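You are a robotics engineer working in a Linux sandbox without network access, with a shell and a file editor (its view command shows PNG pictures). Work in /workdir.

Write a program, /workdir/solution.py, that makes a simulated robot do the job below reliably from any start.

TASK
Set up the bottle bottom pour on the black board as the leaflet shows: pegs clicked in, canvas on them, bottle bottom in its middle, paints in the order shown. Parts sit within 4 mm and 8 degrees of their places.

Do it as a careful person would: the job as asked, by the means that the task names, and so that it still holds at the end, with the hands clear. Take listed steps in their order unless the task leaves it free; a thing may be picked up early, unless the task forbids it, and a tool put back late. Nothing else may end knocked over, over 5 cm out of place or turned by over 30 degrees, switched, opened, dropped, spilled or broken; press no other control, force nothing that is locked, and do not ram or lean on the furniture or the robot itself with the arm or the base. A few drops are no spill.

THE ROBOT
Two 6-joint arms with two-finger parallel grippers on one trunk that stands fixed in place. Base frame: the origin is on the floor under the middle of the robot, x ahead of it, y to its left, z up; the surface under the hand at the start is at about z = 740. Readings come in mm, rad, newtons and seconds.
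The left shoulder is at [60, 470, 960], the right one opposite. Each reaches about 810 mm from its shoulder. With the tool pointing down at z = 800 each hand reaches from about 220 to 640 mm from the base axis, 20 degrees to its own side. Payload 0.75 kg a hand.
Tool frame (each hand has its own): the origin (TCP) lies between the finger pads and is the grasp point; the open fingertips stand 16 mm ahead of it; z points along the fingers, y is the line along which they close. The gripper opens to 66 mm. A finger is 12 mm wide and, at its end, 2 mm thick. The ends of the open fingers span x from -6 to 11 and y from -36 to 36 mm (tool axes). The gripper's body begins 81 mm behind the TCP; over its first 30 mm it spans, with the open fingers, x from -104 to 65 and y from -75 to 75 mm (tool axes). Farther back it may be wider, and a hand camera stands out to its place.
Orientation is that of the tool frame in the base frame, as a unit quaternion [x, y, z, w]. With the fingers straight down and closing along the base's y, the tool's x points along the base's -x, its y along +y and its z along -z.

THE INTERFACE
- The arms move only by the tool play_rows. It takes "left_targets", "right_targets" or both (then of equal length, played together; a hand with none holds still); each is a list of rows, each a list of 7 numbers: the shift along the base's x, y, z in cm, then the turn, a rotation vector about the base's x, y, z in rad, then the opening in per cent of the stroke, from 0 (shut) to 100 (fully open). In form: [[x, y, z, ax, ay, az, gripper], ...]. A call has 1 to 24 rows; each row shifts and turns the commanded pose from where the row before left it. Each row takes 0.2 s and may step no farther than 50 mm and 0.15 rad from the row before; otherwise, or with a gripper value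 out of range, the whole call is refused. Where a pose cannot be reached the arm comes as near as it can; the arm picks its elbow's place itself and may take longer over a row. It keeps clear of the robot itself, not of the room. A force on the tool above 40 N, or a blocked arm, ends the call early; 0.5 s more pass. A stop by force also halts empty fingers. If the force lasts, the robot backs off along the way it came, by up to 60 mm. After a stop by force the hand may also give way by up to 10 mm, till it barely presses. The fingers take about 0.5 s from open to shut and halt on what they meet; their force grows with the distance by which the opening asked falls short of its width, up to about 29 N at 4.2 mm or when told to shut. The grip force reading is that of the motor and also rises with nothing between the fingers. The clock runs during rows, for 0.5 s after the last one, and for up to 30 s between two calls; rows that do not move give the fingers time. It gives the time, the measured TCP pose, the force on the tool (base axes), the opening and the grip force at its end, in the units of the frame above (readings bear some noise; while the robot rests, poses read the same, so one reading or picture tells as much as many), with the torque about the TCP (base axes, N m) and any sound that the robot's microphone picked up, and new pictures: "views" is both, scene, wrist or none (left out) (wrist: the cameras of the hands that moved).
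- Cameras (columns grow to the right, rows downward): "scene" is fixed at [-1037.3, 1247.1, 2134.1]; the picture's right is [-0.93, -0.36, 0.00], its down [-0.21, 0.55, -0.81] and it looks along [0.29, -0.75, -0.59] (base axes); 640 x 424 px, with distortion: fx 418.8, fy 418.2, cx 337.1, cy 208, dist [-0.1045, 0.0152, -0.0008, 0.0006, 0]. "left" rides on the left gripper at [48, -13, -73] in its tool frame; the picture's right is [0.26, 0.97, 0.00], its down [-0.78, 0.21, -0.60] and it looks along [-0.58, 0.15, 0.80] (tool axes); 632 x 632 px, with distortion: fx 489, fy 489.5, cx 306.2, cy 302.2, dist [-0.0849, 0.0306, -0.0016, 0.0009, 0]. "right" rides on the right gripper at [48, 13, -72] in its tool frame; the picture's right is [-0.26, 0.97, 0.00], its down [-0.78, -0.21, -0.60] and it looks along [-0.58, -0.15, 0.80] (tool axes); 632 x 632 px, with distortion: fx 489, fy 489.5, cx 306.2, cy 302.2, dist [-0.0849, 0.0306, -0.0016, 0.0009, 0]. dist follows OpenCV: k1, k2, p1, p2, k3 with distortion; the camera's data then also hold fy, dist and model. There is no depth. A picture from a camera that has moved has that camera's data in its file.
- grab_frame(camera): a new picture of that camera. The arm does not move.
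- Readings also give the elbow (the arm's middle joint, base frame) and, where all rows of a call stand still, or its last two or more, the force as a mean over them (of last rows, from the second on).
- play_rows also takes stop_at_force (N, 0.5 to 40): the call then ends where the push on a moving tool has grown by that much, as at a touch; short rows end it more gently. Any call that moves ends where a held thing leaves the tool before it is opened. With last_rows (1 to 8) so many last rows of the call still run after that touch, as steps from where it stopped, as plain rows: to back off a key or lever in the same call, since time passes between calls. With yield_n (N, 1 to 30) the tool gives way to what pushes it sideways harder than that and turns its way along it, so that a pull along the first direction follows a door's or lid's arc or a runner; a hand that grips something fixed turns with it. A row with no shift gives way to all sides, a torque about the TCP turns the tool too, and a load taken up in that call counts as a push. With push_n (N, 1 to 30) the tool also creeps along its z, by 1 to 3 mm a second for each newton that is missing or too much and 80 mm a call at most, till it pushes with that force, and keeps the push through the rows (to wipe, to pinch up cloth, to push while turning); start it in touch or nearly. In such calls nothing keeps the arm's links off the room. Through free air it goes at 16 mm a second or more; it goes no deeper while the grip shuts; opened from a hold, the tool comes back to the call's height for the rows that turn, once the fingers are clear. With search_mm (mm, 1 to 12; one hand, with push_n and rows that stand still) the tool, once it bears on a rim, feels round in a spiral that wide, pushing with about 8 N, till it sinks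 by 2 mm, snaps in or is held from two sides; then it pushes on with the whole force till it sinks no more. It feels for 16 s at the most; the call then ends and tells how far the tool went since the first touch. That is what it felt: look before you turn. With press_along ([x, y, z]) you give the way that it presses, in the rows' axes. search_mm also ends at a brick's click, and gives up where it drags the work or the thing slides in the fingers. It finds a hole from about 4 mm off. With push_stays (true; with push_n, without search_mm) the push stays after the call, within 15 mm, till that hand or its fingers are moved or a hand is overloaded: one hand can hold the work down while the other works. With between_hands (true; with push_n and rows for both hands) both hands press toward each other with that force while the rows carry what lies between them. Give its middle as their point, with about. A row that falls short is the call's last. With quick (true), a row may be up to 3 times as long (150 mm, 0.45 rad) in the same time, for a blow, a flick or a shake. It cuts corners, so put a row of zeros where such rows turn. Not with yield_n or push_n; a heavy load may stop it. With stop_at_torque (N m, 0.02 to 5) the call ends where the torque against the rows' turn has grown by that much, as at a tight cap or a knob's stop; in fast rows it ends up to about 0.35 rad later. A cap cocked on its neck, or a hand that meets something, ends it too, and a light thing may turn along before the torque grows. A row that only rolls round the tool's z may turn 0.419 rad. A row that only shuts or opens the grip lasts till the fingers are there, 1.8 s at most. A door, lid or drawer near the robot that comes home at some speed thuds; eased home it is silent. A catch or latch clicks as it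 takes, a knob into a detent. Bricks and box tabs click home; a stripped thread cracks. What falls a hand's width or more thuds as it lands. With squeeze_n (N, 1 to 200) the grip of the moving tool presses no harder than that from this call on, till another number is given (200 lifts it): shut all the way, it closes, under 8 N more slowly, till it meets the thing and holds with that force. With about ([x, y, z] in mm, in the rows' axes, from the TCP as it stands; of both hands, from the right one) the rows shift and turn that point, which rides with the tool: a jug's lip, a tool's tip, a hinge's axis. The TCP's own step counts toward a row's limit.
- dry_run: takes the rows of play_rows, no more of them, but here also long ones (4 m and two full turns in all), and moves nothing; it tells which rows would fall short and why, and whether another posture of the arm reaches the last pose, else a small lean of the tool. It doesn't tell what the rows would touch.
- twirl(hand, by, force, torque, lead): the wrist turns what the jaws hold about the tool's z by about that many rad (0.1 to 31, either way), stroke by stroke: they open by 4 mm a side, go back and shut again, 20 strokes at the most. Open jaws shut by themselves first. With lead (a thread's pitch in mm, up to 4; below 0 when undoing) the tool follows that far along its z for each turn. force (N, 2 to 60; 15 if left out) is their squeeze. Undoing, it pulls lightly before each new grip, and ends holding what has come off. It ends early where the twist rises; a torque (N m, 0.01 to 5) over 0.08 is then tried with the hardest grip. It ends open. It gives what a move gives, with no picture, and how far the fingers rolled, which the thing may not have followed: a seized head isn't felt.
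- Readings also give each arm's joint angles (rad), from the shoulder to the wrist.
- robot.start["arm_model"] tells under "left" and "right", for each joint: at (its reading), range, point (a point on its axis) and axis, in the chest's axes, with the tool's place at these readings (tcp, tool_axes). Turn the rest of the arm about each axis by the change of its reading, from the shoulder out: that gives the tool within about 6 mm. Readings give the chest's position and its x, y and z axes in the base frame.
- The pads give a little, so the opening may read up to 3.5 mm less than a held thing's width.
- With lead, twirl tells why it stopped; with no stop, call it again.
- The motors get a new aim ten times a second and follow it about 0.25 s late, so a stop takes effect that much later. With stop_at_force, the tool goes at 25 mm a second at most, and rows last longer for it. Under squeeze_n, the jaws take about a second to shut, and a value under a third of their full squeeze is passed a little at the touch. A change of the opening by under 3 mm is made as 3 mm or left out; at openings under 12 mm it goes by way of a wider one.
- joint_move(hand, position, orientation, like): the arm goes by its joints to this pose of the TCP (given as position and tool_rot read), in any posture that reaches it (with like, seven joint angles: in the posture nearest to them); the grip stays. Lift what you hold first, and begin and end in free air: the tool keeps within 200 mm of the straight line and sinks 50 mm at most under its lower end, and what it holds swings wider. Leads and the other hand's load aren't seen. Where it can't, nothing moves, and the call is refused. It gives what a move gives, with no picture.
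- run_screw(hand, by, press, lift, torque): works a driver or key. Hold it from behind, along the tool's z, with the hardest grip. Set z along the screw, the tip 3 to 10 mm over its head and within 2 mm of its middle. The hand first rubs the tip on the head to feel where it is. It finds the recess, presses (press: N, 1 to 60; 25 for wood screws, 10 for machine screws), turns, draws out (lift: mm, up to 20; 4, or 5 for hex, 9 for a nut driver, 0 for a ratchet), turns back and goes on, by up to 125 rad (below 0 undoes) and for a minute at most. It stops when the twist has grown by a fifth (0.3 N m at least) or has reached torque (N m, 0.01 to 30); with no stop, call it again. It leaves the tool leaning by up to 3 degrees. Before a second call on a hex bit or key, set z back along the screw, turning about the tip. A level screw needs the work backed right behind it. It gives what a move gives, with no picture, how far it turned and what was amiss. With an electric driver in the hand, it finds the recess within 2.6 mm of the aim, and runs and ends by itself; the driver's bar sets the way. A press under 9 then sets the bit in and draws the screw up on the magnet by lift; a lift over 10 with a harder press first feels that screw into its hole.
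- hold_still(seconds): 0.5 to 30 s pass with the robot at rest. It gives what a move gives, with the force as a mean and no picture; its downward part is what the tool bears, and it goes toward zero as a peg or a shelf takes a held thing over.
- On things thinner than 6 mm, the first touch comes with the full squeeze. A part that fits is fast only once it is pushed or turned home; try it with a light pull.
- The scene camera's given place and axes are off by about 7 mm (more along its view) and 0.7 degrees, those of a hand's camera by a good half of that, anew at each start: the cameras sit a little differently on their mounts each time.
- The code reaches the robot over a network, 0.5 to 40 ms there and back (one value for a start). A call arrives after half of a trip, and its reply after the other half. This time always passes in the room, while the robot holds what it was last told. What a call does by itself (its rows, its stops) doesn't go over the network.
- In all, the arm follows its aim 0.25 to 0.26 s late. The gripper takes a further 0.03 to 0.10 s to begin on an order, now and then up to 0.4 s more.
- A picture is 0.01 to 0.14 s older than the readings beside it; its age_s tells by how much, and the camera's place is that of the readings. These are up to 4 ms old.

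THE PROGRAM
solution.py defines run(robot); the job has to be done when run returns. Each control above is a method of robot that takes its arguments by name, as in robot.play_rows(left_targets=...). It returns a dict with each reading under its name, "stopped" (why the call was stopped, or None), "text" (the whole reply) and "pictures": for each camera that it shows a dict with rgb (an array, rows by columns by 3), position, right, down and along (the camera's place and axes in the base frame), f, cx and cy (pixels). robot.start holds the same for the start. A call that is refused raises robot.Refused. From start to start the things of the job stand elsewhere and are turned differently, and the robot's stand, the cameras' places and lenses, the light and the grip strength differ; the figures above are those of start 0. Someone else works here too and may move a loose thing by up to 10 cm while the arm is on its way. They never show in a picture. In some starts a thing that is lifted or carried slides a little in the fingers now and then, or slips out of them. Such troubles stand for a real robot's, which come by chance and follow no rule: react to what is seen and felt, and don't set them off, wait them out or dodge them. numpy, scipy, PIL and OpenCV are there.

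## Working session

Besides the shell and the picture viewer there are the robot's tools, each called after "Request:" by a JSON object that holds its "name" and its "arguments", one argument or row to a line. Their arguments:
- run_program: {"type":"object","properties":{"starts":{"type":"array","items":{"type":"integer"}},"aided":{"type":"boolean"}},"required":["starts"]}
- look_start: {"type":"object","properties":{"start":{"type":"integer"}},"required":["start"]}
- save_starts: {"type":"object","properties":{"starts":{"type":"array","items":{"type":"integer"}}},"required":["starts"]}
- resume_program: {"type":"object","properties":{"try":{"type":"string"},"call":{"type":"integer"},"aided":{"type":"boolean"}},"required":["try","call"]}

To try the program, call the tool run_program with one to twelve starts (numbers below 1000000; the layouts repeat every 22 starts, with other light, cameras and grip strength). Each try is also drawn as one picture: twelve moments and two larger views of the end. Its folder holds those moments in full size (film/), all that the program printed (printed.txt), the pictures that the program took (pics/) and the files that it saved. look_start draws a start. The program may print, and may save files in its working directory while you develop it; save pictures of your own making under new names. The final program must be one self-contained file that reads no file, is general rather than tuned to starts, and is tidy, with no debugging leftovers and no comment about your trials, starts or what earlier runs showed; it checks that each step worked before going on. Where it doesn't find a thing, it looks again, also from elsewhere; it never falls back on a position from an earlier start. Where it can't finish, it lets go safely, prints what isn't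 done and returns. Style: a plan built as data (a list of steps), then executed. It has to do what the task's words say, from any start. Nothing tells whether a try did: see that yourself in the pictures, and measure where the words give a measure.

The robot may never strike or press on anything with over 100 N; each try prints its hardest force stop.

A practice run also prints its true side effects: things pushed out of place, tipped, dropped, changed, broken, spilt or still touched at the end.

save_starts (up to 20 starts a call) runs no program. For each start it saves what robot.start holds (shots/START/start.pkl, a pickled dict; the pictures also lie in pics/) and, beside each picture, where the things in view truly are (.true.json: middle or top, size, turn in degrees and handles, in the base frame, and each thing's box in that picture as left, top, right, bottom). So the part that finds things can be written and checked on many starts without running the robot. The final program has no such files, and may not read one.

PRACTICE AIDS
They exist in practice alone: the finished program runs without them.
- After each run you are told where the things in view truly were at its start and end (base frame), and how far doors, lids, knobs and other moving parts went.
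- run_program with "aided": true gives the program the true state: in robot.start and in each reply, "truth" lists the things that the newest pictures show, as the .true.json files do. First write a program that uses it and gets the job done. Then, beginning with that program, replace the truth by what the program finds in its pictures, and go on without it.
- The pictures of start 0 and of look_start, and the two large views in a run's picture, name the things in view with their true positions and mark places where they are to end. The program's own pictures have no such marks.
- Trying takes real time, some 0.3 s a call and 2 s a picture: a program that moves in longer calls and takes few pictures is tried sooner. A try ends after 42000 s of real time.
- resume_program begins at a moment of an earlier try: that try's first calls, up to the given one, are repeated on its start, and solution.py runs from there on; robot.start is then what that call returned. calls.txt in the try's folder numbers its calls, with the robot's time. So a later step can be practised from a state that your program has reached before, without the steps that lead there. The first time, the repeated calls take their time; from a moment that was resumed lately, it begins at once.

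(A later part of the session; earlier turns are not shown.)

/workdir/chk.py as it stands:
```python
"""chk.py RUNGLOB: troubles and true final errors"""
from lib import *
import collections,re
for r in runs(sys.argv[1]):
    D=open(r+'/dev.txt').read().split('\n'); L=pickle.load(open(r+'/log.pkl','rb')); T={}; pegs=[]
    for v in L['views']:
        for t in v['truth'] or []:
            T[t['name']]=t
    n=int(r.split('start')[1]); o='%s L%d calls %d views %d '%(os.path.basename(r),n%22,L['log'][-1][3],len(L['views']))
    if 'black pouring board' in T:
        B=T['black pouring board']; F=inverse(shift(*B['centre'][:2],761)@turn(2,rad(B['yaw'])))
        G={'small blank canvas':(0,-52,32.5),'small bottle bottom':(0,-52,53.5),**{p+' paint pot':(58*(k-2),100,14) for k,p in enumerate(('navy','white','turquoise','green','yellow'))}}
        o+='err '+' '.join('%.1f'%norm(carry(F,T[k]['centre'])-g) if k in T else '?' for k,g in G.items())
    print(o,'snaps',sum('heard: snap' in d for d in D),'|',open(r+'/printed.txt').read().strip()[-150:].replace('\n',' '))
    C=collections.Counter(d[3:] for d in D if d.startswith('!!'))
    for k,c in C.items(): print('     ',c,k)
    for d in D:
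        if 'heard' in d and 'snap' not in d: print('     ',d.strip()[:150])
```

Request:
{"name": "run_program", "arguments": {
  "starts": [85,86,87,88,89,90,91,92,93,94,95,96],
  "aided": true
}}

```text
start 85: the program ran to its end; ended at 1255 s after 855 calls; force stops 0; side effects: none; picture: runs/042_start85/film.png
truly, at the start (base frame, mm): black pouring board middle [448.0, -100.0, 750.0], turned -90.0 degrees; small blank canvas middle [499.0, 192.0, 787.0], turned -95.0 degrees; small bottle bottom middle [283.0, -462.0, 758.0], turned 59.0 degrees; navy paint pot middle [572.0, -423.0, 775.0], turned -52.0 degrees; white paint pot middle [639.0, -297.0, 760.0], turned 95.0 degrees; turquoise paint pot middle [437.0, -563.0, 760.0], turned 3.0 degrees; green paint pot middle [348.0, -317.0, 775.0], turned 47.0 degrees; yellow paint pot middle [460.0, -303.0, 775.0], turned -56.0 degrees; red peg middle [384.0, 127.0, 758.0], turned -12.0 degrees; red peg middle [372.0, 251.0, 758.0], turned 56.0 degrees; canvas board middle [449.0, 197.0, 759.0], turned -95.0 degrees; paint pot board middle [448.0, -400.0, 744.0], turned -90.0 degrees; pouring leaflet middle [753.0, -12.0, 873.0], turned -82.0 degrees
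truly, at the end (base frame, mm): black pouring board middle [448.0, -100.0, 750.0], turned -90.0 degrees; small blank canvas middle [398.0, -99.0, 794.0], turned -90.0 degrees; small bottle bottom middle [396.0, -97.0, 815.0], turned -90.0 degrees; navy paint pot middle [549.0, 17.0, 775.0], turned 91.0 degrees; white paint pot middle [549.0, -42.0, 775.0], turned -177.0 degrees; turquoise paint pot middle [549.0, -100.0, 775.0], turned -170.0 degrees; green paint pot middle [548.0, -158.0, 775.0], turned -130.0 degrees; yellow paint pot middle [548.0, -215.0, 775.0], turned -47.0 degrees; paint pot board middle [448.0, -400.0, 744.0], turned -90.0 degrees; canvas board middle [450.0, 197.0, 759.0], turned -95.0 degrees
The pour is set up.

start 86: the program ran to its end; ended at 1617 s after 1084 calls; force stops 0; side effects: none; picture: runs/042_start86/film.png
truly, at the start (base frame, mm): black pouring board middle [548.0, 50.0, 750.0], turned -90.0 degrees; small blank canvas middle [598.0, 350.0, 787.0], turned -90.0 degrees; small bottle bottom middle [487.0, -157.0, 762.0], turned 29.0 degrees; navy paint pot middle [694.0, -268.0, 775.0], turned -148.0 degrees; white paint pot middle [556.0, -277.0, 775.0], turned 17.0 degrees; turquoise paint pot middle [487.0, -414.0, 760.0], turned 23.0 degrees; green paint pot middle [471.0, -238.0, 775.0], turned 8.0 degrees; yellow paint pot middle [366.0, -355.0, 760.0], turned -92.0 degrees; red peg middle [461.0, 473.0, 750.0], turned 63.0 degrees; red peg middle [448.0, 225.0, 749.0], turned -132.0 degrees; red peg middle [719.0, 248.0, 749.0], turned -142.0 degrees; red peg middle [407.0, 359.0, 758.0], turned 20.0 degrees; paint pot board middle [560.0, -247.0, 744.0], turned -88.0 degrees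; canvas board middle [548.0, 350.0, 759.0], turned -90.0 degrees
truly, at the end (base frame, mm): black pouring board middle [548.0, 50.0, 750.0], turned -90.0 degrees; small blank canvas middle [495.0, 50.0, 794.0], turned -90.0 degrees; small bottle bottom middle [495.0, 51.0, 815.0], turned -18.0 degrees; navy paint pot middle [649.0, 166.0, 775.0], turned -71.0 degrees; white paint pot middle [648.0, 107.0, 775.0], turned 35.0 degrees; turquoise paint pot middle [648.0, 51.0, 775.0], turned -121.0 degrees; green paint pot middle [648.0, -7.0, 775.0], turned -78.0 degrees; yellow paint pot middle [648.0, -67.0, 775.0], turned 89.0 degrees; canvas board middle [551.0, 349.0, 759.0], turned -90.0 degrees; paint pot board middle [560.0, -247.0, 744.0], turned -88.0 degrees
The pour is set up.

start 87: the program did not end by itself; ended at 233 s after 218 calls; force stops 0; side effects: none; picture: runs/042_start87/film.png
truly, at the start (base frame, mm): black pouring board middle [442.0, -54.0, 750.0], turned -92.0 degrees; small blank canvas middle [494.0, 263.0, 787.0], turned -98.0 degrees; small bottle bottom middle [520.0, -448.0, 762.0], turned 88.0 degrees; navy paint pot middle [634.0, -359.0, 760.0], turned 93.0 degrees; white paint pot middle [461.0, -271.0, 775.0], turned 72.0 degrees; turquoise paint pot middle [422.0, -504.0, 760.0], turned -179.0 degrees; green paint pot middle [560.0, -285.0, 775.0], turned -15.0 degrees; yellow paint pot middle [365.0, -322.0, 775.0], turned 113.0 degrees; red peg middle [370.0, 183.0, 759.0], turned 86.0 degrees; red peg middle [399.0, 332.0, 758.0], turned 41.0 degrees; red peg middle [305.0, 326.0, 758.0], turned 1.0 degrees; red peg middle [397.0, 277.0, 758.0], turned 12.0 degrees; paint pot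 board middle [433.0, -344.0, 744.0], turned -90.0 degrees; canvas board middle [444.0, 270.0, 759.0], turned -98.0 degrees
truly, at the end (base frame, mm): black pouring board middle [442.0, -54.0, 750.0], turned -92.0 degrees; small blank canvas middle [494.0, 263.0, 787.0], turned -98.0 degrees; small bottle bottom middle [520.0, -448.0, 762.0], turned 88.0 degrees; navy paint pot middle [634.0, -359.0, 760.0], turned 93.0 degrees; white paint pot middle [461.0, -271.0, 775.0], turned 72.0 degrees; turquoise paint pot middle [422.0, -504.0, 760.0], turned -179.0 degrees; green paint pot middle [560.0, -285.0, 775.0], turned -15.0 degrees; yellow paint pot middle [365.0, -322.0, 775.0], turned 113.0 degrees; red peg middle [370.0, 183.0, 759.0], turned 86.0 degrees; red peg middle [397.0, 277.0, 758.0], turned 12.0 degrees; canvas board middle [444.0, 270.0, 759.0], turned -98.0 degrees; paint pot board middle [433.0, -344.0, 744.0], turned -90.0 degrees; pouring leaflet middle [780.0, -22.0, 873.0], turned -82.0 degrees

start 88: the program ran to its end; ended at 1257 s after 852 calls; force stops 0; side effects: none; picture: runs/042_start88/film.png
truly, at the start (base frame, mm): black pouring board middle [436.0, -47.0, 750.0], turned -91.0 degrees; small blank canvas middle [495.0, 250.0, 787.0], turned -91.0 degrees; small bottle bottom middle [338.0, -253.0, 762.0], turned -73.0 degrees; navy paint pot middle [395.0, -517.0, 760.0], turned 4.0 degrees; white paint pot middle [486.0, -294.0, 775.0], turned -133.0 degrees; turquoise paint pot middle [583.0, -441.0, 775.0], turned 34.0 degrees; green paint pot middle [348.0, -350.0, 775.0], turned -91.0 degrees; yellow paint pot middle [499.0, -393.0, 775.0], turned 24.0 degrees; red peg middle [307.0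, 348.0, 758.0], turned -31.0 degrees; red peg middle [256.0, 207.0, 749.0], turned 95.0 degrees; red peg middle [384.0, 318.0, 758.0], turned -78.0 degrees; red peg middle [522.0, 125.0, 749.0], turned -108.0 degrees; paint pot board middle [448.0, -350.0, 744.0], turned -90.0 degrees; canvas board middle [445.0, 252.0, 759.0], turned -91.0 degrees; pouring leaflet middle [786.0, -30.0, 873.0], turned -93.0 degrees
truly, at the end (base frame, mm): black pouring board middle [436.0, -47.0, 750.0], turned -91.0 degrees; small blank canvas middle [384.0, -46.0, 794.0], turned -91.0 degrees; small bottle bottom middle [384.0, -46.0, 815.0], turned -90.0 degrees; navy paint pot middle [537.0, 66.0, 775.0], turned 136.0 degrees; white paint pot middle [537.0, 10.0, 775.0], turned 134.0 degrees; turquoise paint pot middle [536.0, -49.0, 775.0], turned 1.0 degrees; green paint pot middle [536.0, -106.0, 775.0], turned 159.0 degrees; yellow paint pot middle [535.0, -165.0, 775.0], turned 52.0 degrees; paint pot board middle [448.0, -350.0, 744.0], turned -90.0 degrees; canvas board middle [445.0, 252.0, 759.0], turned -91.0 degrees
The pour is set up.

start 89: the program ran to its end; ended at 1550 s after 1041 calls; force stops 0; side effects: none; picture: runs/042_start89/film.png
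truly, at the start (base frame, mm): black pouring board middle [540.0, 10.0, 750.0], turned -88.0 degrees; small blank canvas middle [610.0, 299.0, 787.0], turned -92.0 degrees; small bottle bottom middle [414.0, -303.0, 759.0], turned 0.0 degrees; navy paint pot middle [585.0, -251.0, 775.0], turned -138.0 degrees; white paint pot middle [489.0, -281.0, 775.0], turned 163.0 degrees; turquoise paint pot middle [713.0, -391.0, 775.0], turned -143.0 degrees; green paint pot middle [698.0, -331.0, 775.0], turned 4.0 degrees; yellow paint pot middle [489.0, -362.0, 775.0], turned -89.0 degrees; red peg middle [493.0, 279.0, 758.0], turned 105.0 degrees; red peg middle [386.0, 304.0, 749.0], turned 173.0 degrees; red peg middle [494.0, 217.0, 758.0], turned -27.0 degrees
truly, at the end (base frame, mm): black pouring board middle [540.0, 10.0, 750.0], turned -88.0 degrees; small blank canvas middle [488.0, 7.0, 794.0], turned -88.0 degrees; small bottle bottom middle [488.0, 8.0, 815.0], turned -159.0 degrees; navy paint pot middle [636.0, 130.0, 775.0], turned -97.0 degrees; white paint pot middle [637.0, 73.0, 775.0], turned 145.0 degrees; turquoise paint pot middle [640.0, 14.0, 775.0], turned -89.0 degrees; green paint pot middle [642.0, -43.0, 775.0], turned 8.0 degrees; yellow paint pot middle [645.0, -101.0, 775.0], turned 178.0 degrees; paint pot board middle [573.0, -345.0, 744.0], turned -92.0 degrees; canvas board middle [560.0, 301.0, 759.0], turned -92.0 degrees
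The pour is set up.

start 90: the program ran to its end; ended at 1501 s after 967 calls; force stops 0; side effects: none; picture: runs/042_start90/film.png
truly, at the start (base frame, mm): black pouring board middle [462.0, -64.0, 750.0], turned -88.0 degrees; small blank canvas middle [485.0, 267.0, 787.0], turned -85.0 degrees; small bottle bottom middle [303.0, -292.0, 762.0], turned -152.0 degrees; navy paint pot middle [339.0, -426.0, 775.0], turned 176.0 degrees; white paint pot middle [448.0, -300.0, 775.0], turned -90.0 degrees; turquoise paint pot middle [382.0, -260.0, 775.0], turned 4.0 degrees; green paint pot middle [521.0, -270.0, 775.0], turned -18.0 degrees; yellow paint pot middle [654.0, -455.0, 760.0], turned -68.0 degrees; red peg middle [527.0, 138.0, 749.0], turned -95.0 degrees; red peg middle [442.0, 367.0, 759.0], turned -58.0 degrees; red peg middle [354.0, 260.0, 759.0], turned 5.0 degrees; red peg middle [296.0, 250.0, 758.0], turned 21.0 degrees; paint pot board middle [448.0, -350.0, 744.0], turned -90.0 degrees; canvas board middle [435.0, 262.0, 759.0], turned -85.0 degrees
truly, at the end (base frame, mm): black pouring board middle [462.0, -64.0, 750.0], turned -88.0 degrees; small blank canvas middle [410.0, -66.0, 794.0], turned -89.0 degrees; small bottle bottom middle [409.0, -66.0, 815.0], turned -160.0 degrees; navy paint pot middle [559.0, 56.0, 775.0], turned 83.0 degrees; white paint pot middle [561.0, -2.0, 775.0], turned 154.0 degrees; turquoise paint pot middle [562.0, -61.0, 775.0], turned -121.0 degrees; green paint pot middle [563.0, -120.0, 775.0], turned -116.0 degrees; yellow paint pot middle [564.0, -178.0, 775.0], turned 49.0 degrees; red peg middle [470.0, -2.0, 768.0], turned 20.0 degrees; red peg middle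 [350.0, -129.0, 768.0], turned -71.0 degrees; red peg middle [474.0, -126.0, 768.0], turned 162.0 degrees; paint pot board middle [448.0, -350.0, 744.0], turned -90.0 degrees; canvas board middle [436.0, 262.0, 759.0], turned -85.0 degrees
The pour is set up.

start 91: the program ran to its end; ended at 1513 s after 1030 calls; force stops 0; side effects: none; picture: runs/042_start91/film.png
truly, at the start (base frame, mm): black pouring board middle [453.0, -63.0, 750.0], turned -88.0 degrees; small blank canvas middle [517.0, 247.0, 787.0], turned -89.0 degrees; small bottle bottom middle [347.0, -362.0, 762.0], turned 101.0 degrees; navy paint pot middle [631.0, -346.0, 761.0], turned -62.0 degrees; white paint pot middle [521.0, -423.0, 775.0], turned -165.0 degrees; turquoise paint pot middle [313.0, -462.0, 775.0], turned -22.0 degrees; green paint pot middle [532.0, -306.0, 775.0], turned -75.0 degrees; yellow paint pot middle [399.0, -444.0, 775.0], turned 33.0 degrees; red peg middle [334.0, 379.0, 749.0], turned 61.0 degrees; red peg middle [401.0, 280.0, 758.0], turned 153.0 degrees; red peg middle [331.0, 101.0, 749.0], turned 56.0 degrees; red peg middle [379.0, 185.0, 758.0], turned 14.0 degrees; paint pot board middle [435.0, -380.0, 744.0], turned -85.0 degrees; canvas board middle [467.0, 246.0, 759.0], turned -89.0 degrees; pouring leaflet middle [753.0, -78.0, 873.0], turned -96.0 degrees
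truly, at the end (base frame, mm): black pouring board middle [453.0, -63.0, 750.0], turned -88.0 degrees; small blank canvas middle [401.0, -63.0, 794.0], turned -87.0 degrees; small bottle bottom middle [403.0, -64.0, 815.0], turned 127.0 degrees; navy paint pot middle [550.0, 55.0, 775.0], turned -139.0 degrees; white paint pot middle [551.0, -2.0, 775.0], turned 30.0 degrees; paint pot board middle [435.0, -380.0, 744.0], turned -85.0 degrees; canvas board middle [467.0, 246.0, 759.0], turned -89.0 degrees
The pour is set up.

start 92: the program ran to its end; ended at 1476 s after 966 calls; force stops 0; side effects: none; picture: runs/042_start92/film.png
truly, at the start (base frame, mm): black pouring board middle [454.0, -14.0, 750.0], turned -93.0 degrees; small blank canvas middle [487.0, 336.0, 787.0], turned -94.0 degrees; small bottle bottom middle [329.0, -284.0, 762.0], turned 135.0 degrees; navy paint pot middle [652.0, -422.0, 761.0], turned 111.0 degrees; white paint pot middle [478.0, -306.0, 775.0], turned 60.0 degrees; turquoise paint pot middle [261.0, -397.0, 760.0], turned -96.0 degrees; green paint pot middle [653.0, -325.0, 760.0], turned -115.0 degrees; yellow paint pot middle [456.0, -399.0, 775.0], turned -89.0 degrees; red peg middle [424.0, 236.0, 758.0], turned 50.0 degrees; red peg middle [363.0, 239.0, 758.0], turned 116.0 degrees; red peg middle [291.0, 255.0, 758.0], turned 89.0 degrees; red peg middle [375.0, 290.0, 758.0], turned 13.0 degrees; paint pot board middle [456.0, -349.0, 744.0], turned -89.0 degrees; pouring leaflet middle [760.0, -61.0, 873.0], turned -84.0 degrees; canvas board middle [437.0, 339.0, 759.0], turned -94.0 degrees
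truly, at the end (base frame, mm): black pouring board middle [454.0, -14.0, 750.0], turned -93.0 degrees; small blank canvas middle [401.0, -11.0, 794.0], turned -93.0 degrees; small bottle bottom middle [402.0, -10.0, 815.0], turned 50.0 degrees; navy paint pot middle [561.0, 95.0, 775.0], turned 96.0 degrees; turquoise paint pot middle [554.0, -20.0, 775.0], turned 158.0 degrees; green paint pot middle [551.0, -77.0, 775.0], turned -91.0 degrees; yellow paint pot middle [547.0, -135.0, 775.0], turned 160.0 degrees; canvas board middle [438.0, 340.0, 759.0], turned -94.0 degrees; paint pot board middle [456.0, -349.0, 744.0], turned -89.0 degrees
The pour is set up.

start 93: the program ran to its end; ended at 1268 s after 858 calls; force stops 0; side effects: none; picture: runs/042_start93/film.png
truly, at the start (base frame, mm): black pouring board middle [456.0, -67.0, 750.0], turned 2.0 degrees; small blank canvas middle [490.0, 245.0, 787.0], turned -90.0 degrees; small bottle bottom middle [332.0, -324.0, 762.0], turned -171.0 degrees; navy paint pot middle [493.0, -369.0, 775.0], turned -157.0 degrees; white paint pot middle [586.0, -456.0, 775.0], turned 172.0 degrees; turquoise paint pot middle [375.0, -435.0, 775.0], turned -9.0 degrees; green paint pot middle [586.0, -273.0, 775.0], turned -70.0 degrees; yellow paint pot middle [455.0, -447.0, 775.0], turned 25.0 degrees; red peg middle [369.0, 235.0, 759.0], turned -165.0 degrees; red peg middle [377.0, 159.0, 758.0], turned 21.0 degrees; paint pot board middle [448.0, -350.0, 744.0], turned -90.0 degrees; canvas board middle [440.0, 245.0, 759.0], turned -90.0 degrees; pouring leaflet middle [743.0, -123.0, 873.0], turned -87.0 degrees
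truly, at the end (base frame, mm): black pouring board middle [456.0, -68.0, 750.0], turned 2.0 degrees; small blank canvas middle [459.0, -117.0, 794.0], turned -89.0 degrees; small bottle bottom middle [459.0, -118.0, 815.0], turned -142.0 degrees; navy paint pot middle [336.0, 28.0, 775.0], turned -108.0 degrees; white paint pot middle [393.0, 30.0, 775.0], turned -163.0 degrees; turquoise paint pot middle [452.0, 32.0, 775.0], turned 154.0 degrees; green paint pot middle [510.0, 34.0, 775.0], turned -144.0 degrees; yellow paint pot middle [568.0, 37.0, 775.0], turned -167.0 degrees; red peg middle [522.0, -179.0, 768.0], turned -121.0 degrees; red peg middle [398.0, -184.0, 768.0], turned 149.0 degrees; paint pot board middle [448.0, -350.0, 744.0], turned -90.0 degrees; canvas board middle [441.0, 245.0, 759.0], turned -90.0 degrees
The pour is set up.

start 94: the program ran to its end; ended at 1646 s after 1111 calls; force stops 0; side effects: none; picture: runs/042_start94/film.png
truly, at the start (base frame, mm): black pouring board middle [503.0, 40.0, 750.0], turned -85.0 degrees; small blank canvas middle [548.0, 350.0, 787.0], turned -90.0 degrees; small bottle bottom middle [531.0, -375.0, 759.0], turned 174.0 degrees; navy paint pot middle [643.0, -407.0, 761.0], turned -10.0 degrees; white paint pot middle [628.0, -273.0, 775.0], turned 121.0 degrees; turquoise paint pot middle [375.0, -281.0, 775.0], turned -70.0 degrees; green paint pot middle [496.0, -289.0, 775.0], turned 61.0 degrees; yellow paint pot middle [457.0, -414.0, 761.0], turned -143.0 degrees; red peg middle [375.0, 447.0, 758.0], turned -60.0 degrees; red peg middle [515.0, 471.0, 751.0], turned 14.0 degrees; red peg middle [418.0, 419.0, 759.0], turned 29.0 degrees; red peg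 middle [445.0, 231.0, 755.0], turned -130.0 degrees; paint pot board middle [498.0, -250.0, 744.0], turned -90.0 degrees; canvas board middle [498.0, 350.0, 759.0], turned -90.0 degrees
truly, at the end (base frame, mm): black pouring board middle [503.0, 40.0, 750.0], turned -85.0 degrees; small blank canvas middle [451.0, 34.0, 794.0], turned -84.0 degrees; small bottle bottom middle [451.0, 35.0, 815.0], turned -84.0 degrees; navy paint pot middle [593.0, 164.0, 775.0], turned -144.0 degrees; white paint pot middle [597.0, 106.0, 775.0], turned 118.0 degrees; turquoise paint pot middle [603.0, 47.0, 775.0], turned -73.0 degrees; green paint pot middle [609.0, -10.0, 775.0], turned -3.0 degrees; yellow paint pot middle [613.0, -69.0, 775.0], turned 50.0 degrees; canvas board middle [498.0, 350.0, 759.0], turned -90.0 degrees; paint pot board middle [498.0, -250.0, 744.0], turned -90.0 degrees
The pour is set up.

start 95: the program ran to its end; ended at 1616 s after 1064 calls; force stops 0; side effects: none; picture: runs/042_start95/film.png
truly, at the start (base frame, mm): black pouring board middle [474.0, 14.0, 750.0], turned -88.0 degrees; small blank canvas middle [556.0, 309.0, 787.0], turned -89.0 degrees; small bottle bottom middle [382.0, -285.0, 762.0], turned -3.0 degrees; navy paint pot middle [426.0, -460.0, 760.0], turned -168.0 degrees; white paint pot middle [492.0, -335.0, 775.0], turned -60.0 degrees; turquoise paint pot middle [596.0, -456.0, 760.0], turned -29.0 degrees; green paint pot middle [557.0, -264.0, 775.0], turned -4.0 degrees; yellow paint pot middle [691.0, -273.0, 760.0], turned -95.0 degrees; red peg middle [544.0, 427.0, 755.0], turned 124.0 degrees; red peg middle [442.0, 406.0, 758.0], turned -108.0 degrees; red peg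 middle [369.0, 243.0, 758.0], turned -14.0 degrees; red peg middle [447.0, 229.0, 758.0], turned 10.0 degrees; paint pot board middle [493.0, -299.0, 744.0], turned -89.0 degrees; canvas board middle [506.0, 308.0, 759.0], turned -89.0 degrees
truly, at the end (base frame, mm): black pouring board middle [474.0, 14.0, 750.0], turned -88.0 degrees; small blank canvas middle [422.0, 11.0, 794.0], turned -88.0 degrees; small bottle bottom middle [423.0, 12.0, 815.0], turned -160.0 degrees; navy paint pot middle [570.0, 133.0, 775.0], turned 3.0 degrees; white paint pot middle [572.0, 74.0, 775.0], turned -56.0 degrees; turquoise paint pot middle [574.0, 18.0, 775.0], turned 78.0 degrees; green paint pot middle [576.0, -40.0, 775.0], turned -78.0 degrees; yellow paint pot middle [578.0, -99.0, 775.0], turned -63.0 degrees; paint pot board middle [493.0, -299.0, 744.0], turned -89.0 degrees; canvas board middle [507.0, 308.0, 759.0], turned -89.0 degrees
The pour is set up.

start 96: the program ran to its end; ended at 1536 s after 1027 calls; force stops 0; side effects: none; picture: runs/042_start96/film.png
truly, at the start (base frame, mm): black pouring board middle [498.0, 50.0, 750.0], turned -90.0 degrees; small blank canvas middle [539.0, 379.0, 787.0], turned -86.0 degrees; small bottle bottom middle [336.0, -211.0, 759.0], turned -93.0 degrees; navy paint pot middle [651.0, -402.0, 760.0], turned -20.0 degrees; white paint pot middle [499.0, -164.0, 775.0], turned -37.0 degrees; turquoise paint pot middle [579.0, -339.0, 775.0], turned -87.0 degrees; green paint pot middle [606.0, -198.0, 775.0], turned 138.0 degrees; yellow paint pot middle [499.0, -259.0, 775.0], turned -169.0 degrees; red peg middle [411.0, 365.0, 758.0], turned 68.0 degrees; red peg middle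 [418.0, 318.0, 758.0], turned 28.0 degrees; red peg middle [353.0, 239.0, 757.0], turned -97.0 degrees; red peg middle [579.0, 258.0, 750.0], turned -78.0 degrees; paint pot board middle [500.0, -257.0, 744.0], turned -86.0 degrees; canvas board middle [489.0, 376.0, 759.0], turned -86.0 degrees
truly, at the end (base frame, mm): black pouring board middle [498.0, 50.0, 750.0], turned -90.0 degrees; small blank canvas middle [445.0, 51.0, 794.0], turned -90.0 degrees; small bottle bottom middle [446.0, 48.0, 815.0], turned 126.0 degrees; navy paint pot middle [598.0, 166.0, 775.0], turned 66.0 degrees; white paint pot middle [598.0, 107.0, 775.0], turned -14.0 degrees; turquoise paint pot middle [598.0, 49.0, 775.0], turned -52.0 degrees; green paint pot middle [598.0, -8.0, 775.0], turned 108.0 degrees; yellow paint pot middle [599.0, -66.0, 775.0], turned 103.0 degrees; canvas board middle [489.0, 376.0, 759.0], turned -86.0 degrees; paint pot board middle [500.0, -257.0, 744.0], turned -86.0 degrees
The pour is set up.
```

```bash
cd /workdir; cat t3.out; ls runs/042_start87; cat runs/042_start87/printed.txt; tail -5 runs/042_start87/dev.txt; tail -3 runs/042_start87/calls.txt; python chk.py '042_start8[5689]'; python chk.py '042_start9*'
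```

```text
t0 |p L1:1,1 L0:0,1|p L0:1,0|p L0:0,3|p L2:2,2 L0:0,0|c L0:2,3|b R0:0,1|n R2:0,3|w R1:0,0|t R0:0,0|g R0:0,0|y R0:0,0 78s
23 |p L0:0,1 R0:1,0|p L0:1,0|p L0:1,1|p L0:0,0|c L0:3,3|b R0:0,2|n R0:0,0 L1:2,1|w R0:0,0 L1:2,3|t R1:1,0 L1:2,4|g R1:1,2|y R1:0,1 78s
24 |p L1:3,1 L0:0,1|p L1:1,1 L0:1,1|p L1:2,1 L0:0,0|p L0:1,1|c L0:2,2|b R0:0,1|n R1:0,1|w R1:0,0|t R0:0,0|g R0:0,0|y R2:0,0 R2:0,0 116s
25 |p L1:5,1 R0:0,0|p L0:2,1|p L0:1,2|p L3:3,3 L0:0,0|c L0:2,3|b R0:0,1|n R2:0,1 L2:0,0|w R0:0,1|t R0:0,0|g R0:0,0|y R0:0,0 120s
26 |p L0:0,1 L0:0,1|p L0:3,1|p L0:3,1|p L0:2,0 L0:0,0|c L0:2,3|b R0:0,2|n R2:2,3 L2:0,0|w R1:0,1|t R2:0,0 R2:0,1|g R2:0,0 R2:0,0|y R0:0,0 644s
27 |p L0:1,1|p L0:2,0|p L0:1,0 R0:1,0|p L1:1,2 R0:0,0|c L0:2,3|b R0:0,1|n R0:0,0|w R0:0,0|t R0:0,0|g R1:0,1|y R1:0,3 613s
28 |p L0:2,1 L0:0,0|p L0:0,0 L0:2,1|p L1:1,2 L0:0,0|p L0:0,0|c L0:2,3|b R0:0,2|n R2:1,1 L1:0,0|w R0:0,0 L1:0,0|t R0:0,0 L1:0,1|g R1:1,1|y R2:0,1 153s
29 |p L0:0,1 L0:2,0|p L1:3,1 L0:0,0|p L0:2,1|p L2:2,2|c L0:2,3|b R0:0,2|n R2:0,0 L1:1,0|w R0:0,0 L1:1,0|t R2:1,3|g R0:0,0|y R2:1,0 R2:0,0 134s
30 |p L0:2,1 L0:1,0|p L0:2,1|p L1:1,1 L0:1,1|p L0:0,0 L0:0,0|c L0:2,3|b R0:0,2|n R2:1,1 L0:0,0|w R0:0,0 L0:0,0|t R0:0,0 L1:0,1|g R1:1,1|y R1:0,0 188s
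31 |p L1:2,1 L0:0,0|p L0:1,0|p L0:1,2 R0:0,0|p L0:1,1|c L0:2,2|b R0:0,2|n R2:0,2 L2:0,1|w R2:0,0 L1:0,0|t R1:0,0|g R0:0,0|y R0:0,0 230s
32 |p L3:2,3 L0:0,0|p L0:2,0|p L0:0,0|p L1:2,1 L0:1,1|c L0:2,3|b R0:0,2|n R0:0,0 L0:0,0|w R1:0,1|t R2:0,1|g R0:0,0|y R0:0,0 175s
34 |p L0:2,1|p L0:0,0|p L0:1,1|p L1:1,1 L0:0,0|c L0:2,3|b R0:0,2|n R1:0,1 L0:0,0|w R1:0,1|t R1:0,0|g R0:0,0|y R2:1,0 R2:0,0 158s
35 |p L0:0,0 L0:0,1|p L0:2,2|p L0:3,1 L0:0,0|p L0:2,0|c L0:2,2|b R0:0,1|n R1:0,1|w R1:0,0|t R2:0,0|g R0:0,0|y R0:0,0 124s
36 |p L0:2,0|p L0:0,0 L0:2,0|p L0:1,1 L0:0,0|p L0:1,1|c L0:2,3|b R0:0,2|n R0:0,0 L0:0,0|w R2:0,1 L0:0,0|t R1:0,1|g R0:0,0|y R2:0,1 115s
37 |p L1:1,2 R0:0,0|p L0:1,0|p L0:1,1|p L0:2,0 L0:1,1|c L0:2,3|b R0:0,2|n R0:0,0 L1:0,1|w R1:0,2|t R1:0,0|g R0:0,0|y R0:0,0 87s
38 |p L0:0,0|p L0:1,1 L0:0,2|p L3:2,3 R0:0,1|p L0:3,1 R0:0,0|c L0:2,3|b R0:0,2|n R0:0,0|w R0:0,0|t R0:0,0|g R0:0,0|y R2:1,1 94s
39 |p L0:0,1 R0:0,0|p L0:0,0|p L1:1,1 L0:0,1|p L0:4,1|c L0:2,3|b R0:0,1|n R1:0,1|w R0:0,0|t R0:0,0|g R0:0,0|y R2:0,0 66s
41 |p L0:0,0 R0:1,0|p R0:2,1|p L0:1,1|p L0:0,1|c L0:2,3|b R0:0,2|n R1:0,0|w R2:0,0 R2:1,1|t R2:0,0|g R0:0,0|y R0:0,0 60s
42 |p L0:5,1|p L2:6,2 L0:0,1|p L2:3,2|p L0:1,0|c L0:3,2|b R0:0,2|n R1:0,0 L1:3,1|w R0:0,0 L1:3,2|t R2:0,0 L1:3,3|g R1:1,4|y R2:1,2 56s
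43 |p L0:1,1|p L0:1,0|p L0:3,1|p L0:3,1|c L0:2,2|b R0:0,1|n R2:0,2 L2:0,0|w R0:0,1|t R2:0,0|g R0:0,0|y R0:0,0 51s
calls.txt
dev.txt
film
film.png
pics
printed.txt
solution.py
216 231.7 s joint_move
217 232.7 s play_rows
218 232.7 s grab_frame
042_start85 L19 calls 855 views 159 err 2.3 3.0 1.4 1.0 1.0 0.0 1.0 snaps 4 | The pour is set up.
042_start86 L20 calls 1084 views 196 err 1.1 1.5 1.0 1.0 1.0 1.0 1.0 snaps 4 | The pour is set up.
      1 the black board is not where it was thought to be
      1 the peg 4 is not where it was thought to be
      1 something is in the way of the left hand
      1 the right arm did not arrive
      1 the bottle bottom has slipped from the fingers
      1 the navy paint has slipped from the fingers
042_start88 L0 calls 852 views 157 err 0.5 0.5 1.6 0.8 0.3 1.3 1.1 snaps 4 | The pour is set up.
042_start89 L1 calls 1041 views 187 err 1.3 0.5 0.6 1.8 0.5 1.5 1.8 snaps 4 | The pour is set up.
      1 the peg 2 has slid in the fingers
      1 the peg 4 is not where it was thought to be
      2 the white paint is not where it was thought to be
042_start90 L2 calls 967 views 183 err 0.5 1.2 1.3 1.2 0.5 1.8 2.5 snaps 4 | The pour is set up.
      1 the peg 3 is not where it was thought to be
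      1 the yellow paint has slid in the fingers
042_start91 L3 calls 1030 views 180 err 1.9 2.2 1.8 0.5 1.8 0.5 1.2 snaps 4 | The pour is set up.
      1 the peg 2 is not where it was thought to be
      1 the peg 4 is not where it was thought to be
      1 the navy paint is not where it was thought to be
042_start92 L4 calls 966 views 183 err 1.2 1.4 1.9 0.3 0.8 0.2 0.8 snaps 4 | The pour is set up.
      1 the peg 3 is not where it was thought to be
042_start93 L5 calls 858 views 160 err 3.2 2.4 0.6 1.5 0.5 0.5 1.1 snaps 4 | The pour is set up.
042_start94 L6 calls 1111 views 203 err 1.6 0.7 0.6 0.8 1.8 1.6 2.2 snaps 4 | The pour is set up.
      1 the peg 3 is not where it was thought to be
      1 the green paint is not where it was thought to be
042_start95 L7 calls 1064 views 196 err 1.3 1.1 0.4 1.5 0.5 0.5 0.6 snaps 4 | The pour is set up.
      3 something is in the way of the left hand
042_start96 L8 calls 1027 views 190 err 1.5 2.1 0.0 1.0 1.0 0.0 1.0 snaps 4 | The pour is set up.
```

```bash
cd /workdir && free -m; cat /sys/fs/cgroup/memory.max /sys/fs/cgroup/memory.peak /sys/fs/cgroup/memory.events 2>/dev/null; dmesg 2>/dev/null | tail -5; ls -la --time-style=full-iso runs/042_start87 runs/042_start87/pics | head -16; ls -la --time-style=full-iso runs/042_start87/pics | tail -3; for s in 85 86 88 89 90 91 92 93 94 95 96; do ls -la --time-style=full-iso runs/042_start$s/log.pkl; done; ls -la --time-style=full-iso t3.out; df -h /workdir | tail -1
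```

```text
               total        used        free      shared  buff/cache   available
Mem:            3984         393        3448          13         387        3591
Swap:              0           0           0
runs/042_start87:
total 1352
drwxr-xr-x   4 agent agent    4096 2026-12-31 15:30:28.712982196 +0000 .
drwxr-xr-x 114 agent agent    4096 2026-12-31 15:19:23.348954132 +0000 ..
-rw-r--r--   1 agent agent    4744 1970-01-01 00:00:00.000000000 +0000 calls.txt
-rw-r--r--   1 agent agent       0 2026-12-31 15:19:04.312953329 +0000 dev.txt
drwxr-xr-x   2 agent agent    4096 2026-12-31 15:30:26.392982098 +0000 film
-rw-r--r--   1 agent agent 1242146 1970-01-01 00:00:00.000000000 +0000 film.png
drwxr-xr-x   2 agent agent    4096 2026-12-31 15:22:53.284047937 +0000 pics
-rw-r--r--   1 agent agent       0 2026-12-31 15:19:03.754714465 +0000 printed.txt
-rw-r--r--   1 agent agent  110635 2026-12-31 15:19:03.182609626 +0000 solution.py

runs/042_start87/pics:
total 24900
drwxr-xr-x 2 agent agent   4096 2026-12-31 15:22:53.284047937 +0000 .
drwxr-xr-x 4 agent agent   4096 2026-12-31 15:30:28.712982196 +0000 ..
-rw-r--r-- 1 agent agent 471809 1970-01-01 00:00:00.000000000 +0000 245_right.png
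-rw-r--r-- 1 agent agent    279 1970-01-01 00:00:00.000000000 +0000 250_right.json
-rw-r--r-- 1 agent agent 480168 1970-01-01 00:00:00.000000000 +0000 250_right.png
-rw-r--r-- 1 agent agent 3588685 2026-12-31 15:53:06.093039448 +0000 runs/042_start85/log.pkl
-rw-r--r-- 1 agent agent 4887871 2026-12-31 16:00:21.729057823 +0000 runs/042_start86/log.pkl
-rw-r--r-- 1 agent agent 3828567 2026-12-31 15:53:20.001040035 +0000 runs/042_start88/log.pkl
-rw-r--r-- 1 agent agent 4374721 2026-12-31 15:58:18.089052608 +0000 runs/042_start89/log.pkl
-rw-r--r-- 1 agent agent 4353442 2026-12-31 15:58:21.545052753 +0000 runs/042_start90/log.pkl
-rw-r--r-- 1 agent agent 4378026 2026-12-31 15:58:54.901054160 +0000 runs/042_start91/log.pkl
-rw-r--r-- 1 agent agent 4303096 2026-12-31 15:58:07.793052173 +0000 runs/042_start92/log.pkl
-rw-r--r-- 1 agent agent 3665574 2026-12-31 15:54:20.481042586 +0000 runs/042_start93/log.pkl
-rw-r--r-- 1 agent agent 4914395 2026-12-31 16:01:09.569059840 +0000 runs/042_start94/log.pkl
-rw-r--r-- 1 agent agent 4727713 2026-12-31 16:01:19.597060263 +0000 runs/042_start95/log.pkl
-rw-r--r-- 1 agent agent 4571963 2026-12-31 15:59:37.681055965 +0000 runs/042_start96/log.pkl
-rw-r--r-- 1 agent agent 2628 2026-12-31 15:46:45.985023416 +0000 t3.out
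/dev/vda        252G  8.6G   73G  11% /
```

```bash
cd /workdir && grep -n -B9 -A7 '^!!' runs/042_start86/dev.txt | grep -v REFUSED | cut -c1-175
```

```text
54-  v69 confirm  [-1.0 -0.3 -0.3 | 0.3 0.3 -0.4] 37/37
55-  v70 confirm  [0.1 0.2 -0.5 | 0.8 0.6 -0.1] 40/40
56-  v71 confirm  [0.1 -0.3 -0.7 | -2.8 -2.2 -0.7] 37/42
57-  #374 shut gap 17.4
58-  v72 in hand [0.6 0.1 0.3 | -0.1 0.6 0.2] 26/28 (slid 25/26) gap 17.4
59-  v73 in hand [-0.5 -0.1 0.8 | -0.4 -0.4 0.8] 22/27 (slid 23/28) gap 17.1
60-  v73 board [0.9 -0.5 0.0 | 0.0 0.0 0.1] 88/119
61-  v74 in hand [-0.1 0.1 0.3 | -0.0 -0.5 0.1] 25/27 (slid 25/27) gap 17.1
62-  v74 board [1.4 -0.2 0.0 | 0.0 0.0 0.0] 32/106
63:!! the black board is not where it was thought to be
64-  v78 in hand [-0.2 -0.2 0.3 | -0.0 -0.4 0.1] 27/28 (slid 27/28) gap 17.1
65- plan peg 3 held -> left g19 tilt 64 cost 3.7 GOAL
66-  v79 in hand [2.7 0.1 1.6 | 0.0 2.4 -0.2] 7/30 (slid 34/34) gap 17.1
67-  v79 board [1.3 -0.3 0.0 | 0.0 0.0 0.1] 64/81
68-  v80 in hand [-0.0 0.0 0.0 | 0.0 -0.3 -0.1] 33/33 (slid 34/34) gap 17.1
69-  v80 board [1.0 -0.3 0.0 | 0.0 0.0 0.2] 53/85
70-  #419 press 8 [-0.4  0.   2.3] F[ 0.  4. 17.]
71-   #420 None heard: snap
72-  #420 press 15 [-0.3  0.   0.6] F[-5.  8. 22.]
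73-  v81 board [-2.2 0.9 0.0 | 0.0 0.0 -0.5] 222/223
74-  v81 confirm  [0.8 -0.4 1.3 | 1.8 4.2 0.0] 73/76
75-miss [1.6 0.1]
76-== checkpoint peg 3 call 433
77- plan peg 4 left g19 tilt 31 cost 4.0 -> left g19 tilt 65 cost 0.8 GOAL
78-  v83 confirm  [2.4 -0.6 -0.2 | -4.7 -1.2 -3.6] 18/34
79-  v84 confirm FAIL [0.2 -0.7 -1.0 | 0.9 -0.6 -2.2] 15/39
80:!! the peg 4 is not where it was thought to be
81-  v86 located [410.5 358.4 758.5] lean 88
82- plan peg 4 left g35 tilt 2 cost 3.1 -> left g35 tilt 0 cost 0.9 [508. 180. 770.]
83-  v87 confirm  [0.6 0.3 -0.3 | 2.0 0.3 0.5] 49/49
84-  v88 confirm  [0.0 0.1 -0.3 | 5.3 0.8 3.1] 46/49
85-  #464 approach err [0.7 0.8 6.1 | -0.1 -0.1 -0.2]
86:!! something is in the way of the left hand
87- plan peg 4 left g19 tilt 41 cost 4.5 -> left g19 tilt 50 cost 0.9 GOAL
88-  v89 confirm  [-0.1 -0.4 -0.6 | -6.7 -1.1 -3.5] 45/46
89-  v90 confirm  [-0.5 -0.2 -0.3 | -0.6 -0.1 -0.2] 44/46
90-  #484 approach err [1.4 0.9 1.8 | -0.2 -0.3 0.1]
91-  v91 confirm  [2.2 -0.9 -1.2 | -3.9 -0.7 -1.3] 44/44
92-  #486 shut gap 17.1
93-  v92 in hand [0.5 0.1 0.1 | 0.2 0.1 -0.3] 35/36 (slid 31/36) gap 17.1
--
114-miss [0.7 0. ]
115-== checkpoint canvas call 605
116- plan bottle bottom right g57 tilt 41 cost 0.3 -> right g57 tilt 40 cost 1.9 GOAL
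117-  v109 confirm  [-0.0 0.2 -0.0 | 1.4 0.5 0.5] 51/51
118-  v110 confirm  [-0.0 -0.0 -0.0 | 0.1 0.3 -0.1] 46/47
119-  v111 confirm  [0.1 -0.1 -0.0 | 0.5 -0.1 0.3] 46/47
120-  #625 shut gap 54.2
121-  v112 in hand [-0.1 0.6 0.1 | 0.2 0.2 0.2] 46/47 (slid 47/47) gap 54.2
122-   #628 stopped (right hand): the held thing left the tool; the commanded pose is now the measured one stopped (right hand): the held thing left the tool; the commanded po
123:!! the right arm did not arrive
124:!! the bottle bottom has slipped from the fingers
125-  v114 located [ 525.7 -113.9  766.7] lean 36
126- plan bottle bottom right g57 tilt 28 cost 0.3 -> right g57 tilt 40 cost 2.0 GOAL
127-  v115 confirm  [0.1 0.1 0.0 | 1.3 0.4 0.4] 46/46
128-  v116 confirm  [-0.5 -0.4 -0.0 | 0.3 0.1 0.1] 46/46
129-  v117 confirm  [-0.6 0.2 0.0 | -0.1 0.5 0.3] 46/47
130-  #652 shut gap 52.8
131-  v118 in hand [1.6 -0.8 0.6 | -0.9 -0.3 1.0] 43/47 (slid 43/46) gap 52.8
--
144-  v128 in hand [-0.3 0.0 0.1 | 0.0 -0.4 -0.0] 48/59 (slid 50/59) gap 44.9
145-  v129 confirm  [1.6 -0.1 -0.4 | -0.5 0.6 0.0] 116/125
146- plan navy paint left g47 tilt 44 cost 0.9 -> left g47 tilt 44 cost 0.5 GOAL
147-  v131 confirm  [0.4 -0.1 -0.3 | 0.8 0.5 -0.0] 47/49
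148-  v132 confirm  [-2.2 0.9 -0.5 | 0.9 2.3 -0.0] 25/32
149-  #738 approach err [0.4 0.8 3.9 | -0.1 -0.1 0.2]
150-  v133 confirm  [-1.0 0.8 -0.6 | -0.6 -1.7 0.0] 29/35
151-  #740 shut gap 46.1
152-   #741 stopped in row 8 (left hand): the held thing left the tool; the commanded pose is now the measured one stopped in row 8 (left hand): the held thing left the tool; 
153:!! the navy paint has slipped from the fingers
154-  v135 located [520.3 -73.6 787.3] lean 1
155- plan navy paint left g47 tilt 43 cost 1.6 -> left g47 tilt 44 cost 0.5 GOAL
156-  v136 confirm  [-0.1 0.1 -0.1 | 0.1 0.5 0.0] 43/44
157-  v137 confirm  [-1.1 1.1 -0.4 | 0.9 1.8 0.0] 29/34
158-  v138 confirm  [0.5 -0.5 -0.6 | -0.9 -1.4 0.0] 36/38
159-  #763 shut gap 44.9
160-  v139 in hand [-1.0 0.6 1.0 | -0.7 -1.0 0.7] 27/32 (slid 31/34) gap 44.9
```

```bash
cd /workdir && grep -n -B7 -A3 '^!!' runs/042_start95/dev.txt | grep -v REFUSED | cut -c1-150; for s in 85 93; do echo == $s; sed -n '/plan canvas/,/checkpoint bottle/p' runs/042_start$s/dev.txt | grep -v REFUSED| cut -c1-120; tail -8 runs/042_start$s/dev.txt | head -2; done
```

```text
73-  v83 confirm  [0.6 -0.2 0.7 | 1.6 1.4 -0.0] 58/61
74-miss [0.9 0. ]
75-== checkpoint peg 3 call 438
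76- plan peg 4 left g35 tilt 0 cost 3.0 -> left g35 tilt 10 cost 1.8 [448. 252. 758.]
77-  v85 confirm  [0.4 -0.4 -0.5 | 1.3 -0.3 0.4] 49/49
78-  v86 confirm  [-0.1 0.3 -0.4 | 1.6 -0.4 0.8] 50/50
79-  #452 approach err [2.1 -0.6 5.6 | -0.3 -0.5 0.1]
80:!! something is in the way of the left hand
81- plan peg 4 left g35 tilt 2 cost 3.2 -> left g35 tilt 10 cost 1.5 [448. 252. 758.]
82-  v87 confirm  [-0.0 -0.1 -0.4 | -1.5 0.4 -1.0] 41/45
83-  v88 confirm  [0.1 -0.1 -0.3 | -0.4 0.1 -0.6] 38/46
84-  #467 approach err [2.0 -0.9 6.7 | -0.3 -0.5 0.4]
85:!! something is in the way of the left hand
86- plan peg 4 left g35 tilt 1 cost 4.6 -> left g35 tilt 0 cost 0.9 [448. 144. 771.]
87-  v89 confirm  [0.3 0.1 -0.4 | 0.7 -0.2 1.1] 49/49
88-  v90 confirm  [-0.2 0.0 -0.3 | 2.5 -0.6 1.3] 48/48
--
148-  v134 confirm  [-2.0 1.1 -0.4 | 1.2 3.1 0.0] 27/31
149-  v135 confirm  [-2.2 0.8 -0.8 | -0.3 -0.6 -0.0] 27/36
150-  #742 shut gap 46.2
151-  v136 in hand [0.3 0.8 0.8 | -0.7 0.0 0.7] 18/31 (slid 23/31) gap 46.2
152-  v137 in hand [0.1 0.3 -0.2 | -0.3 0.4 0.3] 21/31 (slid 26/32) gap 46.2
153-  v138 in hand [-2.7 -0.7 4.6 | 0.6 -1.4 -0.5] 19/31 (slid 26/32) gap 46.2
154-  #756 approach err [2.9 -2.1 10.2 | -0.8 -1.3 0.1]
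155:!! something is in the way of the left hand
156-  v139 in hand [-0.9 -0.1 0.2 | -0.1 -1.1 0.1] 24/33 (slid 27/32) gap 46.2
157- plan navy paint held -> left g47 tilt 42 cost 0.7 GOAL
158-  v140 in hand [0.2 -0.1 0.1 | 0.2 -1.0 -0.2] 25/33 (slid 25/32) gap 46.2
== 85
 plan canvas left g17 tilt 68 cost 2.3 -> left g17 tilt 66 cost 2.4 GOAL
  v86 confirm  [0.2 0.0 0.5 | -0.2 0.2 -0.0] 47/56
  v87 confirm  [-0.3 -0.1 -0.0 | 0.1 -0.2 -0.0] 47/56
  v88 confirm  [0.1 0.1 -0.3 | 0.0 -0.2 0.0] 46/56
  #471 shut gap 22.4
  v90 in hand [3.7 -3.1 0.5 | 0.8 1.1 -0.1] 240/282 (slid 233/282) gap 16.4
  v92 in hand [-1.0 0.9 0.9 | 0.1 0.0 0.5] 240/274 (slid 238/274) gap 16.4
  #504 shut gap 16.8
  v93 lying [0.2 -4.2 2.4 | 2.2 0.0 0.1] 268/282
  v95 lying [0.8 -0.5 2.8 | 2.1 0.0 0.0] 265/282
  v97 confirm  [1.3 1.3 0.3 | -0.0 0.1 0.4] 271/282
miss [1.9 0. ]
== checkpoint canvas call 544
 plan bottle bottom right g57 tilt 7 cost 0.1 -> right g57 tilt 20 cost 1.7 GOAL
  v99 confirm  [0.4 -0.2 -0.0 | 1.1 -0.5 0.1] 51/51
  v100 confirm  [-0.3 -0.1 -0.0 | -0.3 0.5 0.0] 49/49
  v101 confirm  [0.1 0.3 -0.0 | -0.2 0.2 -0.0] 47/47
  #558 shut gap 53.9
  v102 in hand [0.7 -0.6 0.2 | -0.3 -0.2 0.1] 46/46 (slid 46/46) gap 53.9
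  v103 in hand [2.2 -1.1 0.7 | -2.8 -1.0 1.7] 46/47 (slid 46/46) gap 52.5
  v104 in hand [0.0 0.0 0.1 | -1.3 -0.4 -0.4] 45/46 (slid 47/47) gap 52.5
  #577 approach err [0.5 0.8 1.5 | 0.4 -0.1 -0.2]
  v105 confirm  [-0.5 1.2 0.0 | -0.1 0.6 0.2] 92/94
miss [1.8 0. ]
== checkpoint bottle bottom call 588
  v155 confirm  [0.4 -0.2 -0.0 | -0.1 0.1 -0.0] 412/459
  v155 confirm  [0.3 -0.2 0.0 | 0.0 -0.7 0.0] 192/193
== 93
 plan canvas left g17 tilt 68 cost 2.2 -> left g17 tilt 62 cost 2.8 GOAL
  v93 confirm  [0.6 -0.2 0.5 | -0.1 0.3 -0.0] 68/74
  v94 confirm  [0.4 0.2 0.4 | 0.1 -0.1 -0.0] 68/74
  v95 confirm  [0.4 0.1 -0.2 | -0.0 0.2 -0.1] 62/69
  #517 shut gap 22.4
  v97 in hand [-3.5 1.6 3.3 | -1.1 -1.3 0.3] 262/282 (slid 261/282) gap 16.3
  v99 in hand [1.5 -0.3 1.9 | -0.2 0.0 0.1] 220/274 (slid 228/274) gap 16.2
  #555 shut gap 16.9
  v100 lying [-0.7 -2.2 1.3 | 0.4 -0.2 -0.9] 270/282
  v102 lying [-0.2 -2.0 0.5 | 0.2 -0.3 -0.3] 272/282
  v104 lying [0.8 -0.5 3.4 | 2.4 -0.0 -1.1] 271/282
  v106 confirm  [0.7 2.0 0.5 | 0.2 -0.2 -1.5] 276/282
miss [2.2 0. ]
== checkpoint canvas call 605
 plan bottle bottom right g57 tilt 1 cost 0.1 -> right g57 tilt 0 cost 1.4 GOAL
  v108 confirm  [0.4 -0.2 -0.0 | -0.2 -1.0 0.3] 46/47
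  v109 confirm  [0.2 -0.3 -0.0 | -0.7 -0.1 -0.1] 44/44
  v110 confirm  [-0.3 -0.1 -0.1 | -1.0 -0.1 0.1] 41/41
  #618 shut gap 54.5
  v111 in hand [-0.1 -0.2 -0.0 | -0.1 -0.3 -0.3] 37/41 (slid 38/41) gap 54.5
  v112 in hand [-0.1 -0.0 0.1 | 0.2 -0.2 -0.1] 39/41 (slid 40/41) gap 54.5
  v113 in hand [-0.1 -0.0 0.1 | 0.1 -0.2 0.0] 40/41 (slid 41/41) gap 54.5
  v114 confirm  [-0.4 0.0 0.5 | 0.3 -0.0 -0.1] 87/89
miss [1.1 0. ]
== checkpoint bottle bottom call 644
  v156 confirm  [-0.0 0.0 -0.2 | 0.1 0.0 0.0] 519/585
  v156 confirm  [-0.0 0.3 -0.4 | 0.0 0.2 -0.1] 185/188
```

```bash
cd /workdir && cat show.py | head -30; python show.py 042_start95 0.62 3 85 86 88 134 135 138
```

```text
"""show.py RUN scale cols v1 v2 ... [crop=x0,y0,size] [plain]: views with the markings and the part drawn in"""
from lib import *
L=load(sys.argv[1]); ims=[]; crop=[a for a in sys.argv if a.startswith('crop=')]; plain='plain' in sys.argv
S=Scene(L['board'])
for k in [int(a) for a in sys.argv[4:] if a.isdigit()]:
    v=L['views'][k]; w=view_of(L,v,False); im=np.ascontiguousarray(w.rgb)
    if not plain:
        dots(im,w.project(MARKINGS.at(L['board']).points),(0,255,0))
        for key in ('held','part'):
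          if key in v:
            p=[p for p in S.parts if p.name==v[key][0]][0]; P=w.tool@v[key][1] if key=='held' else v[key][1]
            dots(im,w.project(p.shape.outline(carry(inverse(P),w.eye)).at(P).points),(255,0,255) if key=='part' else (0,255,255),2)
    if crop: x,y,s=map(int,crop[0][5:].split(',')); im=np.ascontiguousarray(im[y:y+s,x:x+s])
    cv2.putText(im,str(k),(5,25),0,0.8,(255,0,255),2); ims.append(im)
tile(ims,int(sys.argv[3]),float(sys.argv[2]))
```

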